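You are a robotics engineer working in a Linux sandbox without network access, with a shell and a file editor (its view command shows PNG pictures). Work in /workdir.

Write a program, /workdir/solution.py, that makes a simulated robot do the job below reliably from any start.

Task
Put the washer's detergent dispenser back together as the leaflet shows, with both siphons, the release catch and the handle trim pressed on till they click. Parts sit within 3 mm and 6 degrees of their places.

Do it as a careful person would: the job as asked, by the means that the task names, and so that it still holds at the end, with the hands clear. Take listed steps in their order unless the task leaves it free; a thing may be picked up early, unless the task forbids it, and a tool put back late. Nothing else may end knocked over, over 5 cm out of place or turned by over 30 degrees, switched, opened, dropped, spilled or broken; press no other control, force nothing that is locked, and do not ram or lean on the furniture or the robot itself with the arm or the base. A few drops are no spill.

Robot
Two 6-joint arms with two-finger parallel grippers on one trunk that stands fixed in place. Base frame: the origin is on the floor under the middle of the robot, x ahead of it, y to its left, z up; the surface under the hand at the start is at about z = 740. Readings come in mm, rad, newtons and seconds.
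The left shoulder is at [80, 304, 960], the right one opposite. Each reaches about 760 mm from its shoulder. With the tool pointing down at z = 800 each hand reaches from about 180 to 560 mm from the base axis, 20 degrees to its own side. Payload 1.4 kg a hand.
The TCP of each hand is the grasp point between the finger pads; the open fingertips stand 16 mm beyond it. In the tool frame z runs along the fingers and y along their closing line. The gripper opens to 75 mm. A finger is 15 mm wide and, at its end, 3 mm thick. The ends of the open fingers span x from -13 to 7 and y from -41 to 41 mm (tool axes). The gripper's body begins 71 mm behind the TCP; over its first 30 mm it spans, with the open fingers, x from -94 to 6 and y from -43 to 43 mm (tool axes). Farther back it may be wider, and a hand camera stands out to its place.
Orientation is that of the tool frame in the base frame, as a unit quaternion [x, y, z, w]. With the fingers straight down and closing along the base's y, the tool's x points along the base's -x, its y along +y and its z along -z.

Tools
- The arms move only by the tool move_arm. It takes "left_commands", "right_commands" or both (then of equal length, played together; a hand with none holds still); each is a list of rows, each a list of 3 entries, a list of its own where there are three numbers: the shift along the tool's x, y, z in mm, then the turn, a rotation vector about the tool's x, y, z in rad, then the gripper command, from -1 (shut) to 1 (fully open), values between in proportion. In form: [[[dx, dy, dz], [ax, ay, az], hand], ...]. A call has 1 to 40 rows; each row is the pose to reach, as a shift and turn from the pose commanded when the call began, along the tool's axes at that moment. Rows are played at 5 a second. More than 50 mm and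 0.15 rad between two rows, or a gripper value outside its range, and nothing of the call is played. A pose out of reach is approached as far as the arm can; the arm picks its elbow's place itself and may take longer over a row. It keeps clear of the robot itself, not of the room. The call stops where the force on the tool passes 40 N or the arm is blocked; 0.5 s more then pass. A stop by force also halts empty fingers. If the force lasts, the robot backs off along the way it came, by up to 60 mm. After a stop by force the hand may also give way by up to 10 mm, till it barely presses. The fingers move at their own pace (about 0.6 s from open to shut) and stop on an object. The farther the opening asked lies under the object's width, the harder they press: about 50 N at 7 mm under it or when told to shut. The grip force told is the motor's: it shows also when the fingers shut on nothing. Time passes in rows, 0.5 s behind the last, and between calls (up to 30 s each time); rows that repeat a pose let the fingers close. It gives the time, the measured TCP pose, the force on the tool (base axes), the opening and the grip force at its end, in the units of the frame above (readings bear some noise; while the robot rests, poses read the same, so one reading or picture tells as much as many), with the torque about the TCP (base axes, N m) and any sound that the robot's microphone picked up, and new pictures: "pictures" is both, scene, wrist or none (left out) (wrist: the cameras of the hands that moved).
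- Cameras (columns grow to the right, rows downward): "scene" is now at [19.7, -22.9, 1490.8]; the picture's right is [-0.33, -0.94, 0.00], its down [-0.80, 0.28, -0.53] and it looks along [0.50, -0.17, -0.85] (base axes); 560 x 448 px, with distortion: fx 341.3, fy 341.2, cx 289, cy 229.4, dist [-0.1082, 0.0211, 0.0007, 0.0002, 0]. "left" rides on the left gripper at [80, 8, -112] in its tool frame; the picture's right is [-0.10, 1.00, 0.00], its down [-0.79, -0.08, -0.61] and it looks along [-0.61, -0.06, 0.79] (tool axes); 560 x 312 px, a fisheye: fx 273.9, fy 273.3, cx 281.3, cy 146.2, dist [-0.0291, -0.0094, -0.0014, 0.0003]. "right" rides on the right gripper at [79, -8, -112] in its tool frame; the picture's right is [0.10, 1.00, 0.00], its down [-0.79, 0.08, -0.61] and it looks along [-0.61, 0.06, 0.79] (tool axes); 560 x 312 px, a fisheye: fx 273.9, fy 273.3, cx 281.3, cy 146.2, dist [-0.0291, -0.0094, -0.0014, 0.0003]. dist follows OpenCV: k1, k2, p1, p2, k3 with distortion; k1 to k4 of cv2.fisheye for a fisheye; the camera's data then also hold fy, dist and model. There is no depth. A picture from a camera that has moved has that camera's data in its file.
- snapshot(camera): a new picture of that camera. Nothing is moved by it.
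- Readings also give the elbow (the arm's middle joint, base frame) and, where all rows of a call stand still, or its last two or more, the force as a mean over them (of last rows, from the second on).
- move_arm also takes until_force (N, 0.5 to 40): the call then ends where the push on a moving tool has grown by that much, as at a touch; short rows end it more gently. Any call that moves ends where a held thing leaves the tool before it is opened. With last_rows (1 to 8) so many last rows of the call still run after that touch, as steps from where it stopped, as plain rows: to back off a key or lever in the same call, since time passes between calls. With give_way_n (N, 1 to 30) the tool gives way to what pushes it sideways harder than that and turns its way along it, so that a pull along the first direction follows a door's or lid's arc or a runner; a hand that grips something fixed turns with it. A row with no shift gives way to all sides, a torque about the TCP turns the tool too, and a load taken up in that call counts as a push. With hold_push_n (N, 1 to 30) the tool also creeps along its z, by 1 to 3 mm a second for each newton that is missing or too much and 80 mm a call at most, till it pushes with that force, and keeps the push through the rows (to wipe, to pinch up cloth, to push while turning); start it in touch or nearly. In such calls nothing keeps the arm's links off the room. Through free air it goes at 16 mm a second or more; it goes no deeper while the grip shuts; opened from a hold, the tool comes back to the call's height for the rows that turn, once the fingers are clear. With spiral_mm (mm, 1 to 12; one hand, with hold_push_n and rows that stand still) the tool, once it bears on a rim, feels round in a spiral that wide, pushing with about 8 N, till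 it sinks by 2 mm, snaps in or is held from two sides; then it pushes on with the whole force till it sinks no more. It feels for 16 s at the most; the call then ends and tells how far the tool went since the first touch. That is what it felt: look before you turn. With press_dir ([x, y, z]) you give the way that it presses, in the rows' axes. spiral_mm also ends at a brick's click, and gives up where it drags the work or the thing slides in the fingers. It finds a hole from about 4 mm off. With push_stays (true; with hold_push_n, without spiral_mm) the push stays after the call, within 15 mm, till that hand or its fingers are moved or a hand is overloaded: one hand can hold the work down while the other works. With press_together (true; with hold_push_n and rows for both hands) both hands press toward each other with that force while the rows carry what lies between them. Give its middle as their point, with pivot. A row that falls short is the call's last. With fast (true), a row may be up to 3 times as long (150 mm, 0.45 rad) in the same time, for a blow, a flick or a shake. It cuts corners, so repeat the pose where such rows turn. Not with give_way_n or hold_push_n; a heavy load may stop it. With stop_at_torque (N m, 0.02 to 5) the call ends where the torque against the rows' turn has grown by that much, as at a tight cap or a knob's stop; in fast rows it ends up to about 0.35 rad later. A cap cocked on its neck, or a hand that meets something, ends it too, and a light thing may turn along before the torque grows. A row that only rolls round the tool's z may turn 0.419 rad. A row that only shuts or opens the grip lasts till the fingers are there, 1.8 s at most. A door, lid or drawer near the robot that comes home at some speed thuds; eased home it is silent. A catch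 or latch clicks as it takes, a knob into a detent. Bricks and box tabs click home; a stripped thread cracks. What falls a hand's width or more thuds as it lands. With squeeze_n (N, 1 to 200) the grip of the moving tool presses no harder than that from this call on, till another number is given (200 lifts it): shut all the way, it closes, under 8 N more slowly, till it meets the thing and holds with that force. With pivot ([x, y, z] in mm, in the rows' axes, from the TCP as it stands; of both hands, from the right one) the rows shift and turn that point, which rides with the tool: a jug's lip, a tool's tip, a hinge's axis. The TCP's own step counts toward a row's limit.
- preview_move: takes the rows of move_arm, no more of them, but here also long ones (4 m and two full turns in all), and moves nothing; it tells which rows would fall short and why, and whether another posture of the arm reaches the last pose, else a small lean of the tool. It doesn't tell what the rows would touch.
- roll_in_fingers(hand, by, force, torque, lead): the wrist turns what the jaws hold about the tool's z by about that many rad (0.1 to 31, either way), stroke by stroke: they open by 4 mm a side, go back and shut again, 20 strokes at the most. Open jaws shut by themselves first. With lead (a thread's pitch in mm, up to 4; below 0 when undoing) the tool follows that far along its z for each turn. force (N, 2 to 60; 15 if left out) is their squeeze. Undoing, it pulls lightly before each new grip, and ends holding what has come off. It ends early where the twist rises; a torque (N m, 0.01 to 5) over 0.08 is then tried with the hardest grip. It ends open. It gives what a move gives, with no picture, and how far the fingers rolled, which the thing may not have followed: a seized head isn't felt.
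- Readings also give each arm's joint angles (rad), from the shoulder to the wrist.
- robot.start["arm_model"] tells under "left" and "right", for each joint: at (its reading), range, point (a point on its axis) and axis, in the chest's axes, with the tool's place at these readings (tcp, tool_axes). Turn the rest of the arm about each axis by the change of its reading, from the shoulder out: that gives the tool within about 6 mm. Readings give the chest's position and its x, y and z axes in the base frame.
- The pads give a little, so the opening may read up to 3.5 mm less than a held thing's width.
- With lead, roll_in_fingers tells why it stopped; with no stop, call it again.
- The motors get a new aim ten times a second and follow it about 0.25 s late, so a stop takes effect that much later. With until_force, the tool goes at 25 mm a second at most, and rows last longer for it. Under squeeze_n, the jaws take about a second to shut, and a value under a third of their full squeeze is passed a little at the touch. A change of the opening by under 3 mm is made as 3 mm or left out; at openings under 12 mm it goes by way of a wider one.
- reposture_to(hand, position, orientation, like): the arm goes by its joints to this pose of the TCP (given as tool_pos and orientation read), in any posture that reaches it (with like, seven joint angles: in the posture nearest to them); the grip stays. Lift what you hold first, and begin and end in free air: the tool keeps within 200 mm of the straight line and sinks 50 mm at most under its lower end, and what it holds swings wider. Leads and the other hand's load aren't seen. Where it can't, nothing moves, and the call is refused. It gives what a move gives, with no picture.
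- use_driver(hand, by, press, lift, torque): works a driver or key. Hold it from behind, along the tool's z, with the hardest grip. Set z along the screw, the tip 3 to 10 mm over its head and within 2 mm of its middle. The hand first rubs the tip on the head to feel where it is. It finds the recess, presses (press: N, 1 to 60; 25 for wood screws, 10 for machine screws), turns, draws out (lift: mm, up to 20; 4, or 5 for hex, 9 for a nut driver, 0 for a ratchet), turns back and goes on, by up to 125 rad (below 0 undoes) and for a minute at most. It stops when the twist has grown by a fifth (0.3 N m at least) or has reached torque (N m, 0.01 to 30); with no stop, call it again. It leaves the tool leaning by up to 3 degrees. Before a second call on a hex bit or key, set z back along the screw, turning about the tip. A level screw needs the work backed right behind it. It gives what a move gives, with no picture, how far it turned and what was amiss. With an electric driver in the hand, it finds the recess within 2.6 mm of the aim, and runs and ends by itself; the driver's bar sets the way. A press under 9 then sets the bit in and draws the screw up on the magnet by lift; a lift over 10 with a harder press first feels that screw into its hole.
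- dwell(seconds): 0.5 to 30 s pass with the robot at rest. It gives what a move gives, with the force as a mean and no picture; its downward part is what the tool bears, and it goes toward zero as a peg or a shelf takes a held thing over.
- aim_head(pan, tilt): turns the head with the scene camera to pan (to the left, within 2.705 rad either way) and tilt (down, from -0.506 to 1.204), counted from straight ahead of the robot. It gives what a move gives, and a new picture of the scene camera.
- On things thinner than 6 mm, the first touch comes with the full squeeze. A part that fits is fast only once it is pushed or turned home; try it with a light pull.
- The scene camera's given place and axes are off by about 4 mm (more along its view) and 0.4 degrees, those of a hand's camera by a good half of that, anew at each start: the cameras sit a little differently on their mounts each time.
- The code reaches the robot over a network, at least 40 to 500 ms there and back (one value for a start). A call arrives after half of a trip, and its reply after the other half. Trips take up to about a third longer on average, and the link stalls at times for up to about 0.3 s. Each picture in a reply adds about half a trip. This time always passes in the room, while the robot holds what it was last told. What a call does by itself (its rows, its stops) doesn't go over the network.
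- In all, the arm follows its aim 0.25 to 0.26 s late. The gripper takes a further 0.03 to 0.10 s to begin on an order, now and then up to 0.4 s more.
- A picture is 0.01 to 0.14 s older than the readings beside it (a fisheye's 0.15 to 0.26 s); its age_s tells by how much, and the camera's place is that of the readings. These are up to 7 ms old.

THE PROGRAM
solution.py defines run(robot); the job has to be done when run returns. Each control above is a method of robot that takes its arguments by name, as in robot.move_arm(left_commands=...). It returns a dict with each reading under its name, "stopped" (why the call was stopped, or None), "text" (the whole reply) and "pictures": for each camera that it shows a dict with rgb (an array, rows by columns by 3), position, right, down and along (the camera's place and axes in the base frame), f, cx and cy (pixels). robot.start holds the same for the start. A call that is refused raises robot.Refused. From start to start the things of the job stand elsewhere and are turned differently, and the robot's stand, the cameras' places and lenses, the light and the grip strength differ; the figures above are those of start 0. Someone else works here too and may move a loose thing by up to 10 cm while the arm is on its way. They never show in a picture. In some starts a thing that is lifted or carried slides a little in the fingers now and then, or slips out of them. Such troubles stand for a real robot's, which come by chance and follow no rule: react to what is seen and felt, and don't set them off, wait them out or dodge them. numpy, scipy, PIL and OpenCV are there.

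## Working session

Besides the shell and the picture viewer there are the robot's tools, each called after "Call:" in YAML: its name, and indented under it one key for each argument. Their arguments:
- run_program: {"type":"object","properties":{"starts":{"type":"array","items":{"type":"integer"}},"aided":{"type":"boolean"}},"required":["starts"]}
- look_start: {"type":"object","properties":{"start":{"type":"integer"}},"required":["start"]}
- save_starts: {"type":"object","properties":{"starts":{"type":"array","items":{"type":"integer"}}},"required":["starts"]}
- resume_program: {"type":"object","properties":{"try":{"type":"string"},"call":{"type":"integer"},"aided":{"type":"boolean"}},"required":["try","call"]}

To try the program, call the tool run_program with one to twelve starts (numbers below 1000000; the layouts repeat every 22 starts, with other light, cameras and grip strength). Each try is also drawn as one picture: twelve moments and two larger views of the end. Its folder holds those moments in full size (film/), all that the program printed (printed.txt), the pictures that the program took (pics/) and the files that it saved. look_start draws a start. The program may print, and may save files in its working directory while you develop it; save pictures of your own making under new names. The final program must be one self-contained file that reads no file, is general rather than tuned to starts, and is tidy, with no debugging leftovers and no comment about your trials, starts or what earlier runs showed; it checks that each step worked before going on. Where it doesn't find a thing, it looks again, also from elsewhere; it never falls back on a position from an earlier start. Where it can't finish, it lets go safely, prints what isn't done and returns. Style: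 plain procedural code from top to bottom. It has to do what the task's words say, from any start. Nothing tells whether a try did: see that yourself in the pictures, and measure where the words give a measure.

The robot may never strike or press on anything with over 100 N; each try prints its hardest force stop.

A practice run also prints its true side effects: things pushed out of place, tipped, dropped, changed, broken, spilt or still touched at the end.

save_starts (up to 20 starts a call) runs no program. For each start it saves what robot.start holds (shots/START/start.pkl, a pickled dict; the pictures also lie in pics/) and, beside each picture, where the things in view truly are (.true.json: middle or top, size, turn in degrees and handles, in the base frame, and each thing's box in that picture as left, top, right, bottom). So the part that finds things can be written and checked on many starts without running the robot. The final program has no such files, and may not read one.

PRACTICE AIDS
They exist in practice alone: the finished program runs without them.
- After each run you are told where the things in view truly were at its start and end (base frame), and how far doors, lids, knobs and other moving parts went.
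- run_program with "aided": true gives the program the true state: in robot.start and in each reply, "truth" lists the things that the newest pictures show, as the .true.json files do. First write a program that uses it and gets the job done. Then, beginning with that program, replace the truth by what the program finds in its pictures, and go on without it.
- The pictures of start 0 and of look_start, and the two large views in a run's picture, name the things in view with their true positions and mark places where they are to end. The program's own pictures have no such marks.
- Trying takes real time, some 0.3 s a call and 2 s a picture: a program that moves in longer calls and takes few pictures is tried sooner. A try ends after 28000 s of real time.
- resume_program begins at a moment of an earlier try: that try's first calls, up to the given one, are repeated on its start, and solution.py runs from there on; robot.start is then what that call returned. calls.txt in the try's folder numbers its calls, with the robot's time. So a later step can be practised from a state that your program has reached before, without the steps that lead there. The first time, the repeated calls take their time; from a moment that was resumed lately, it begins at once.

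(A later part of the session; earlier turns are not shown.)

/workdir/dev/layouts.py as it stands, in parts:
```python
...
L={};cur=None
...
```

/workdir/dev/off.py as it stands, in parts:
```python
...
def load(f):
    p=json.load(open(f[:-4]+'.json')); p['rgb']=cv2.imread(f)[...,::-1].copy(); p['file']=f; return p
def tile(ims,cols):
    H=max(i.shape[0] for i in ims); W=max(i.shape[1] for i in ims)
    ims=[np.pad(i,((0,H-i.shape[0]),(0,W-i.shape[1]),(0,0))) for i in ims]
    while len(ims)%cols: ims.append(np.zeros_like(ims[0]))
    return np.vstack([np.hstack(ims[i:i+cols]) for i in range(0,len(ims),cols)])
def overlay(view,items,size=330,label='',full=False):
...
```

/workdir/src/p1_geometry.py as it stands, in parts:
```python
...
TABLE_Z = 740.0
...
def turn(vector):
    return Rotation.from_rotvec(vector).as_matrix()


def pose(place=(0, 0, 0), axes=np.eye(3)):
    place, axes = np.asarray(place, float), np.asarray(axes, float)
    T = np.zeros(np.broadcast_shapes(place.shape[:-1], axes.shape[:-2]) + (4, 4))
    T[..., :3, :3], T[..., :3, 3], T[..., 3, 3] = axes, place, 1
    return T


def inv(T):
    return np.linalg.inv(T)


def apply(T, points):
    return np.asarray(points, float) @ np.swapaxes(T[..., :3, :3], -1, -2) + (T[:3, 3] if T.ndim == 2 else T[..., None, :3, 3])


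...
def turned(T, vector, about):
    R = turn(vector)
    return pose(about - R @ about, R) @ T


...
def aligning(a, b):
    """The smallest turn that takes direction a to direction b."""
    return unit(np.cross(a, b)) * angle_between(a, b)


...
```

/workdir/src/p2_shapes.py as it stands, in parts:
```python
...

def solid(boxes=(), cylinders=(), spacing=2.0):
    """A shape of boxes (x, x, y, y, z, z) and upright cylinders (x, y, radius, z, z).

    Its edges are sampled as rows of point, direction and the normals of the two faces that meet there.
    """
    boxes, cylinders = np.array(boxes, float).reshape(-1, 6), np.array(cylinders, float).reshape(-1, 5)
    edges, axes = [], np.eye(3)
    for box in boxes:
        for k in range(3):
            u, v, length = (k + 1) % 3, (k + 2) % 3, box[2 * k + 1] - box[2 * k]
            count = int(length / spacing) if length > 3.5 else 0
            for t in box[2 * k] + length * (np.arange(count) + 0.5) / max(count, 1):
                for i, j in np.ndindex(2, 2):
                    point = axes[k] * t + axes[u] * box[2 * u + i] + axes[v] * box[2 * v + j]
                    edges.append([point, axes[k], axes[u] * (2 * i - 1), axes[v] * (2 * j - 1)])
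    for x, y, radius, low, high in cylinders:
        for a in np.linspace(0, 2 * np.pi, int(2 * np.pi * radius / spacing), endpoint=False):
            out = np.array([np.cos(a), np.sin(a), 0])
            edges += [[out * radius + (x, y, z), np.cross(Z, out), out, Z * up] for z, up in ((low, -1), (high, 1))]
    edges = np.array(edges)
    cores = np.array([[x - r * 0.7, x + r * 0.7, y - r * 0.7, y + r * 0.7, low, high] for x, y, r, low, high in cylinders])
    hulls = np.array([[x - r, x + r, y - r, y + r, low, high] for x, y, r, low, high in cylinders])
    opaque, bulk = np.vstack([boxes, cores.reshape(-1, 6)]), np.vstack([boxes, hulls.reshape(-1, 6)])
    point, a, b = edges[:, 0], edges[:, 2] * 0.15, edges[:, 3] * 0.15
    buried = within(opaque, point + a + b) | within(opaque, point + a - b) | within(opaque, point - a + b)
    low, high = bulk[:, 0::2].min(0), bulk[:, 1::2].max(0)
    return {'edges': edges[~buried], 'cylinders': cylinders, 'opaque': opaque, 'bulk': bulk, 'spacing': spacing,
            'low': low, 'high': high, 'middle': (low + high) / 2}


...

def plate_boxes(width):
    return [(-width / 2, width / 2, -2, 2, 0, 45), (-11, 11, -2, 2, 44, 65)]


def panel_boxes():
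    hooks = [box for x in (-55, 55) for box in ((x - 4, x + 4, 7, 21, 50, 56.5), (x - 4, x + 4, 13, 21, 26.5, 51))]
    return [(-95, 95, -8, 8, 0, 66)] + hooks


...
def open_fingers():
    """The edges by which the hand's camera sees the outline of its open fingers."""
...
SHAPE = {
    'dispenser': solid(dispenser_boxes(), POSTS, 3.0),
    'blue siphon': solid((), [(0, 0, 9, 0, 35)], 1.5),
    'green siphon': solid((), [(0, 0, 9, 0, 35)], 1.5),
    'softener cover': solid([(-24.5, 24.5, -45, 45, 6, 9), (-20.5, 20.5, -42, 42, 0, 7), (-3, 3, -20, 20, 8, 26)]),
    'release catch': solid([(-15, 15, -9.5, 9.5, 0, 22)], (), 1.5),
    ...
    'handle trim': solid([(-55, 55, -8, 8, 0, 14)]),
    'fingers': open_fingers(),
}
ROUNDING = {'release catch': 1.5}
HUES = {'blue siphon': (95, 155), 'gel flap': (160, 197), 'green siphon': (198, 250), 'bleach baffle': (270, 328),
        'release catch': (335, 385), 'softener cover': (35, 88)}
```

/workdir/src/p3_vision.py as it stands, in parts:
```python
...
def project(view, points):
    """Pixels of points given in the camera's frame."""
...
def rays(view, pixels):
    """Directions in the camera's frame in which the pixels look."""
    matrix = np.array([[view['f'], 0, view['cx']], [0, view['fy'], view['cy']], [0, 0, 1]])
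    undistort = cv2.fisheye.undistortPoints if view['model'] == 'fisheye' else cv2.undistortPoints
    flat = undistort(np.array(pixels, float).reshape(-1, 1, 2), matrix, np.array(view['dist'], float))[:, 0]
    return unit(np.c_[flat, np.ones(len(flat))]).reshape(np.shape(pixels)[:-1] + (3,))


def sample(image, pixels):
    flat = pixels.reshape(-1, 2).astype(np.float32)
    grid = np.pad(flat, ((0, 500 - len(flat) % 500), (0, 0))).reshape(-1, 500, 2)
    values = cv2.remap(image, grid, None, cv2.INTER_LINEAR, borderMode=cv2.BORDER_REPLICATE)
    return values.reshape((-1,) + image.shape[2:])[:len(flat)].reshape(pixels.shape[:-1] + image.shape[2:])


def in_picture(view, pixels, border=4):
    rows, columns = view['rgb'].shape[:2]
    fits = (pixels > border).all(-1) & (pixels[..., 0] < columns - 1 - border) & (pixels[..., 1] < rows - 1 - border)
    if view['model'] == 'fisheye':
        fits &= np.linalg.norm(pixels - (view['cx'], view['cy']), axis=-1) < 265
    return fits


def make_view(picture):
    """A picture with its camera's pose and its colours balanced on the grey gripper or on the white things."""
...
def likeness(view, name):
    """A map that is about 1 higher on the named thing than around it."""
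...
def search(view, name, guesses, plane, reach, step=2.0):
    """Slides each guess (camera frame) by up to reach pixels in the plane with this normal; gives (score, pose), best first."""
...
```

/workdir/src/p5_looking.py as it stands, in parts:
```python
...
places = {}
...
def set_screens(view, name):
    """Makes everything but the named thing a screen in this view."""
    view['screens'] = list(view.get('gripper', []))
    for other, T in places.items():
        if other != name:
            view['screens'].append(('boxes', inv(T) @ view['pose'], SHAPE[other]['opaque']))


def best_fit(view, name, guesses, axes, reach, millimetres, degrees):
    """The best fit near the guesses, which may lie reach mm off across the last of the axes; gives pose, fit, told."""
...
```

View /workdir/tmp/m1.png

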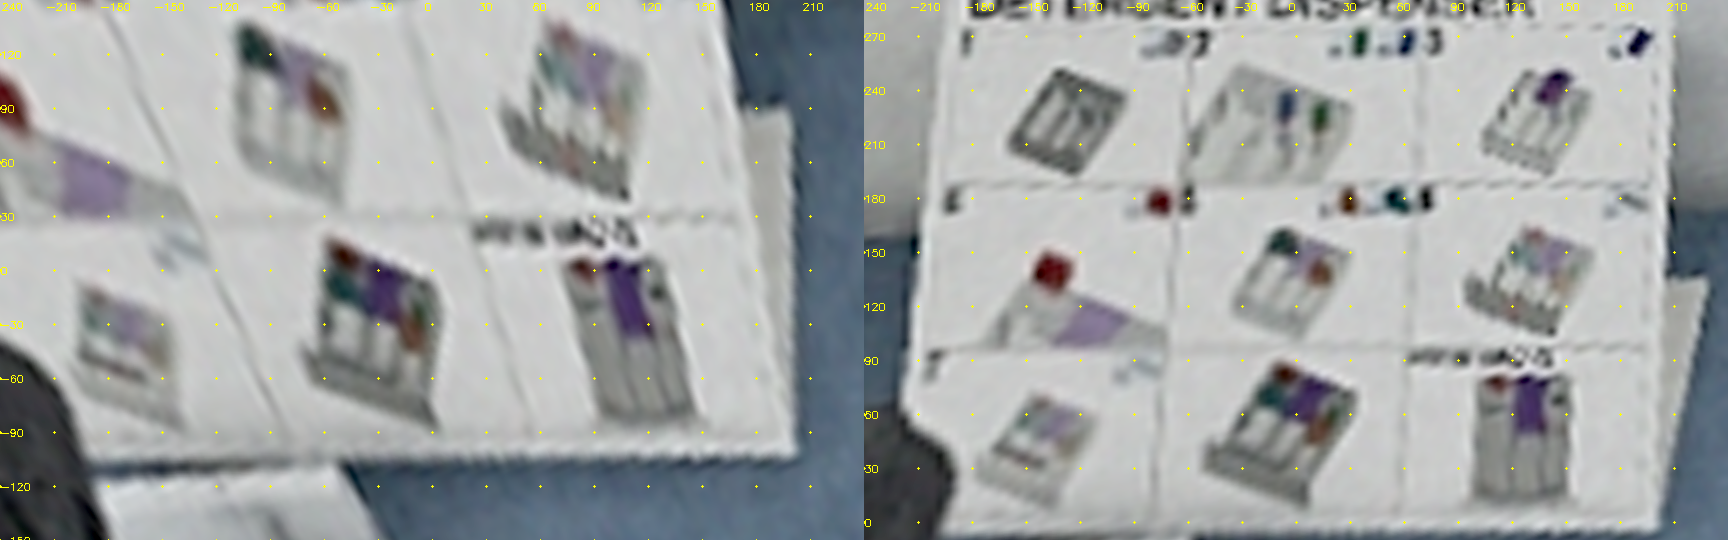

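```bash
cd /workdir; python - <<'E'
import re
s=open('src/p2_shapes.py').read()
s=s.replace("""    low, high = bulk[:, 0::2].min(0), bulk[:, 1::2].max(0)
    return {'edges': edges[~buried], 'cylinders': cylinders, 'opaque': opaque, 'bulk': bulk, 'spacing': spacing,
            'low': low, 'high': high, 'middle': (low + high) / 2}
""","""    corners = np.concatenate([skin(box, 1e3) for box in bulk])
    return {'edges': edges[~buried], 'cylinders': cylinders, 'opaque': opaque, 'bulk': bulk, 'spacing': spacing,
            'corners': corners, 'skin': np.concatenate([skin(box, 1.4) for box in bulk]),
            'middle': (corners.min(0) + corners.max(0)) / 2, 'size': np.ptp(corners, axis=0)}
""")
s=s.replace("""def solid(boxes""","""def skin(box, spacing):
    \"\"\"Points all over the surface of a box.\"\"\"
    ticks = [np.linspace(low, high, int((high - low) / spacing) + 2) for low, high in np.reshape(box, (3, 2))]
    faces = [np.meshgrid(*[t[[0, -1]] if i == k else t for i, t in enumerate(ticks)]) for k in range(3)]
    return np.unique(np.concatenate([np.stack(face, -1).reshape(-1, 3) for face in faces]), axis=0)


def solid(boxes""")
s=s.replace("""def plate_boxes(width):
    return [(-width / 2, width / 2, -2, 2, 0, 45), (-11, 11, -2, 2, 44, 65)]
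""","""def plate_boxes(width):
    return [(-width / 2, width / 2, -2, 2, 0, 44.5), (-11, 11, -2, 2, 43, 65)]


def rest_boxes():
    walls = [(x - 19, x + 19, y - 1.5, y + 1.5, 5, 20) for x in (-50, 50) for y in (-49, -41)]
    return [(-100, 100, -65, 65, 0, 6)] + walls + [(x - 8, x + 8, y - 1.5, y + 1.5, 5, 20) for x in (-75, 75) for y in (28, 52)]
""")
s=s.replace("""    'fingers': open_fingers(),
}""","""    'rest': solid(rest_boxes(), (), 4.0),
    'leaflet': solid([(-210, 210, 0, 4, 0, 297)], (), 8.0),
    'fingers': open_fingers(),
}
# The ways a thing can rest: the direction in its own frame that then points up, first as it is usually found.
RESTS = {'dispenser': [Z], 'rest': [Z], 'leaflet': [(0, -0.5, 0.866)], 'blue siphon': [X, Z], 'green siphon': [X, Z],
         'softener cover': [Z, (0.62, 0, -0.785)], 'release catch': [Z, X, Y], 'gel flap': [Z, Y], 'bleach baffle': [Z, Y],
         'front panel': [Z, Y, (0, -0.9, 0.44)], 'handle trim': [Z]}""")
open('src/p2_shapes.py','w').write(s)
E
cat > src/p6_room.py <<'E'
# ---------------------------------------------------------------- the room

CELL, MAP_CORNER, MAP_SHAPE = 2.0, np.array([-100.0, -900.0]), (620, 900)
GRID = np.dstack([*(np.indices(MAP_SHAPE) * CELL + MAP_CORNER[:, None, None] + CELL / 2), np.full(MAP_SHAPE, TABLE_Z)])
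room = {'bare': np.zeros(MAP_SHAPE, bool)}


def cells(points):
    index = ((points[..., :2] - MAP_CORNER) / CELL).astype(int)
    return np.clip(index[..., 0], 0, MAP_SHAPE[0] - 1), np.clip(index[..., 1], 0, MAP_SHAPE[1] - 1)


def disc(radius):
    size = 2 * int(round(radius / CELL)) + 1
    return cv2.getStructuringElement(cv2.MORPH_ELLIPSE, (size, size))


def hull_of(mask):
    return cv2.fillConvexPoly(np.zeros(mask.shape, np.uint8), cv2.convexHull(cv2.findNonZero(mask.astype(np.uint8))), 1) > 0


def blue_of_table(view):
    blue = cv2.GaussianBlur(view['log'][..., 2] - view['log'][..., 0], (0, 0), 1) > 0.2
    _, labels, sizes, _ = cv2.connectedComponentsWithStats(cv2.morphologyEx(blue.astype(np.uint8), cv2.MORPH_OPEN, disc(4)))
    return labels == 1 + sizes[1:, cv2.CC_STAT_AREA].argmax()


def see_table(view):
    """Notes where the table is bare and how far it goes. Beyond it and the robot there may be walls."""
    pixels = project(view, apply(inv(view['pose']), GRID.reshape(-1, 3))).reshape(*MAP_SHAPE, 2)
    room['bare'] |= (sample(blue_of_table(view).astype(np.float32), pixels) > 0.5) & in_picture(view, pixels)
    room['table'] = hull_of(room['bare'])
    x, y = GRID[..., 0], np.abs(GRID[..., 1])
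    room['floor'] = np.where(hull_of(room['table'] | ((x < 300) & (y < 530))), TABLE_Z, 1400).astype(np.float32)
    room['floor'][(x < 160) & (y < 410)] = 895


def heights(things):
    """The height of whatever stands on each cell."""
    top = room['floor'].copy()
    for name, T in things.items():
        points = apply(T, SHAPE[name]['skin'])
        np.maximum.at(top, cells(points), points[:, 2].astype(np.float32))
    return top


def resting(name, up, yaw, spot, level=TABLE_Z):
    """The pose of a thing that rests with its middle over a spot."""
    R = turn(Z * yaw) @ turn(aligning(np.array(up, float) + 1e-9 * X, Z))
    middle, lowest = R @ SHAPE[name]['middle'], (SHAPE[name]['corners'] @ R[2]).min()
    return pose((spot[0] - middle[0], spot[1] - middle[1], level - lowest), R)


def likely_spots(view, name):
    """Points over the table where the picture shows something of the thing's colour that isn't yet known."""
    like, table = likeness(view, name), blue_of_table(view)
    mask = (like > 0.4 if name in HUES else ~table & (like > np.median(like[table]) + 0.4)).astype(np.uint8)
    for other, T in places.items():
        if other != name and (other != 'rest' or name == 'handle trim') and (name not in HUES or other == 'leaflet'):
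            cv2.fillConvexPoly(mask, cv2.convexHull(project(view, apply(inv(view['pose']) @ T, SHAPE[other]['corners'])).astype(np.int32)), 0)
    width = np.sort(SHAPE[name]['size'])[1] * view['f'] / 850
    weight = cv2.GaussianBlur((mask * hull_of(table)).astype(np.float32), (0, 0), min(width / 4, 8))
    level, spots = TABLE_Z + min(SHAPE[name]['size'][2] / 2, 130), []
    while weight.max() > 0.25 and len(spots) < 24:
        pixel = cv2.minMaxLoc(weight)[3]
        cv2.circle(weight, pixel, int(np.clip(width / 2, 9, 30)), 0, -1)
        ray, eye = view['pose'][:3, :3] @ rays(view, pixel), view['pose'][:3, 3]
        spots.append(eye + ray * (level - eye[2]) / ray[2])
    return spots


def locate(view, name, spots, reach, ups):
    """Tries every turn of the thing within reach mm of the spots; gives (fit, pose), best first."""
    set_screens(view, name)
    to_camera, size = inv(view['pose']), SHAPE[name]['size'].max()
    scale = view['f'] / np.linalg.norm(spots[0] - view['pose'][:3, 3])
    step, plane = np.clip(size * scale / 25, 1.2, 6), to_camera[:3, 2]
    count = 36 if size > 80 else 18
    guesses = [to_camera @ resting(name, up, yaw, spot) for spot in spots for up in ups for yaw in np.arange(count) * 2 * np.pi / count]
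    fits = []
    for _, T in search(view, name, guesses, plane, reach * scale, step)[:8]:
        middle = apply(view['pose'] @ T, SHAPE[name]['middle'])
        turns = [turned(view['pose'] @ T, Z * angle / count, middle) for angle in (-2, 0, 2)]
        T, fit, _ = best_fit(view, name, turns, np.eye(3), 6 / scale, (4, 4, 3), (1, 1, 5))
        fits.append((fit, T))
    return sorted(fits, key=lambda item: -item[0])
E
cat > tmp/s1.py <<'E'
exec(open('/workdir/dev/off.py').read())
from layouts_ import L
ims=[]
ORDER=['leaflet','dispenser','gel flap','bleach baffle','softener cover','release catch','blue siphon','green siphon','front panel','rest','handle trim']
TN={'dispenser':'detergent dispenser','rest':'slotted rest'}
for s in map(int,sys.argv[1:]):
    f=glob.glob('runs/0*_start%d/park.pkl'%s)
    if not f: continue
    r=pickle.load(open(f[0],'rb')); v=make_view(r['pictures']['scene']); places.clear(); room['bare'][:]=0; see_table(v); out=[]
    for n in ORDER:
        t0=time.time(); sp=likely_spots(v,n); F=locate(v,n,sp,np.clip(np.sort(SHAPE[n]['size'])[1]/2,14,70),RESTS[n][:1]) if sp else []
        if not F: out.append(n[:6]+' NONE'); continue
        fit,T=F[0]; places[n]=T; t=L[s%22].get(TN.get(n,n)); c=apply(T,SHAPE[n]['middle'])
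        e=np.linalg.norm(c[:2]-t[0][:2]) if t and n!='leaflet' else -1
        yaw=np.degrees(np.arctan2(T[1,0],T[0,0])); m=360 if n in('dispenser','front panel','rest') else 180
        dy=((yaw-t[2]+m/2)%m-m/2) if t and 'siph' not in n else 0
        out.append('%s %.2f %d/%d'%(n.split()[-1][:4] if 'siph' not in n else n[:4],fit,e,dy)+(' %ds'%(time.time()-t0) if time.time()-t0>4 else ''))
    print(s,'|'.join(out),flush=True)
    v['screens']=[]; ims.append(overlay(v,[(n,inv(v['pose'])@T) for n,T in places.items()],590,str(s)))
cv2.imwrite('tmp/s1_%s.png'%sys.argv[1],tile(ims,3))
E
cp dev/layouts.py tmp/layouts_.py; (python tmp/s1.py 100 101 102 103 104 105 106 107 108 > tmp/o1.txt 2>&1 & python tmp/s1.py 109 110 112 113 116 117 118 119 > tmp/o2.txt 2>&1; wait); cat tmp/o1.txt tmp/o2.txt
```

```text
100 leaf 0.93 -1/0|disp 0.79 3/0 4s|flap 0.79 4/0|baff 0.75 4/4|cove 0.99 4/0|catc 0.93 2/-11|blue 0.88 6/0|gree 0.88 4/0|pane 0.99 0/0|rest 0.99 2/179|trim 1.00 6/0
101 leaf 0.71 -1/0|disp 0.69 4/0|flap 0.78 2/-1|baff 0.68 2/-6|cove 0.98 6/1|catc 0.98 2/-1|blue 0.83 4/0|gree 0.78 3/0|pane 0.94 1/0|rest 0.99 2/179|trim 0.99 4/0
102 leaf 1.00 -1/0|disp 0.69 2/0|gel fl NONE|bleach NONE|cove 0.98 4/0|catc 1.00 3/5|blue 0.83 3/0|gree 0.89 3/0|pane 0.95 5/0|rest 0.98 6/179|trim 1.00 2/0
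103 leaf 0.73 -1/0|disp 0.58 4/0|flap 0.80 5/-2|baff 0.79 6/2|cove 0.94 4/-1|catc 0.99 6/-2|blue 0.71 2/0|gree 0.89 5/0|pane 0.94 8/0|rest 0.99 6/0|trim 1.00 5/0
104 leaf 1.00 -1/0|disp 0.66 8/0|flap 0.90 11/0|baff 0.76 12/0|cove 0.99 10/0|catc 1.00 12/1|blue 1.00 263/0|gree 1.00 13/0|pane 1.00 6/0|rest 0.99 -1/0|trim 1.00 7/0
105 leaf 1.00 -1/0|disp 0.50 2/0 5s|flap 0.73 6/-1|baff 0.66 3/1|cove 0.93 3/0|catc 1.00 2/0|blue 0.93 3/0|gree 0.93 3/0|pane 0.88 2/0 4s|rest 1.00 -1/0|trim 0.98 5/0
106 leaf 0.98 -1/0|disp 0.62 3/0 5s|flap 0.77 7/0|baff 0.59 15/-1|cove 0.64 3/0|catc 1.00 6/0|blue 0.86 4/0|gree 0.81 4/0|pane 1.00 13/-179 4s|rest 0.99 -1/0|trim 1.00 3/0
107 leaf 0.71 -1/0|disp 0.59 4/0 4s|flap 0.85 3/-1|baff 0.78 3/0|cove 0.99 5/0|catc 1.00 2/0|blue 0.78 3/0|gree 0.93 3/0|pane 0.91 3/0 4s|rest 0.97 3/179|trim 0.99 4/0
108 leaf 0.72 -1/0|disp 0.62 6/0 5s|flap 0.86 12/2|baff 0.85 7/5|cove 0.89 8/0|catc 1.00 7/-5|blue 0.97 5/0|gree 0.92 5/0|pane 0.98 10/-1 4s|rest 0.98 5/-179|trim 0.99 2/0
109 leaf 0.66 -1/0|disp 0.68 4/0|flap 0.71 15/0|baff 0.85 16/-3|cove 0.99 1/0|catc 0.91 4/0|blue 0.79 3/0|gree 0.94 3/0|pane 1.00 6/0|rest 1.00 11/179|trim 0.98 1/0
110 leaf 1.00 -1/0|disp 0.66 4/0|flap 0.87 12/0|baff 0.72 11/-8|cove 0.96 3/0|catc 0.98 2/0|blue 0.80 3/0|gree 0.86 0/0|pane 1.00 4/0|rest 0.99 -1/0|trim 1.00 1/0
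112 leaf 0.99 -1/0|disp 0.74 3/0 4s|flap 0.88 2/1|baff 0.71 2/4|cove 0.89 3/2|catc 0.99 4/0|blue 0.69 1/0|gree 0.83 3/0|pane 1.00 15/-179|rest 1.00 -1/0|trim 1.00 4/0
113 leaf 0.71 -1/0|disp 0.63 8/0|flap 0.80 13/0|baff 0.76 9/-1|cove 0.87 8/1|catc 1.00 7/-4|blue 0.86 7/0|gree 0.74 10/0|pane 0.93 14/0|rest 0.99 8/0|trim 1.00 9/0
116 leaf 1.00 -1/0|disp 0.78 4/0 4s|flap 0.95 3/0|baff 0.70 2/-13|cove 0.94 2/2|catc 1.00 3/0|blue 0.99 2/0|gree 0.99 2/0|pane 1.00 1/0|rest 0.97 -1/0|trim 1.00 1/0
117 leaf 0.96 -1/0|disp 0.50 4/0 5s|flap 0.75 13/0|baff 0.75 11/0|cove 0.99 3/0|catc 1.00 5/-1|blue 0.72 4/0|gree 0.74 6/0|pane 1.00 8/0|rest 1.00 10/0|trim 1.00 3/-1
118 leaf 1.00 -1/0|disp 0.62 10/0 4s|flap 0.84 7/0|baff 0.77 8/4|cove 0.98 11/0|catc 1.00 9/3|blue 0.94 12/0|gree 0.82 12/0|pane 0.96 6/-179 4s|rest 0.99 8/0|trim 1.00 10/0
119 leaf 0.71 -1/0|disp 0.60 4/0 4s|flap 0.86 4/0|baff 0.73 4/-1|cove 0.99 5/0|catc 1.00 4/0|blue 1.00 4/0|gree 0.95 3/0|pane 1.00 6/0 4s|rest 1.00 4/-179|trim 1.00 4/0
```

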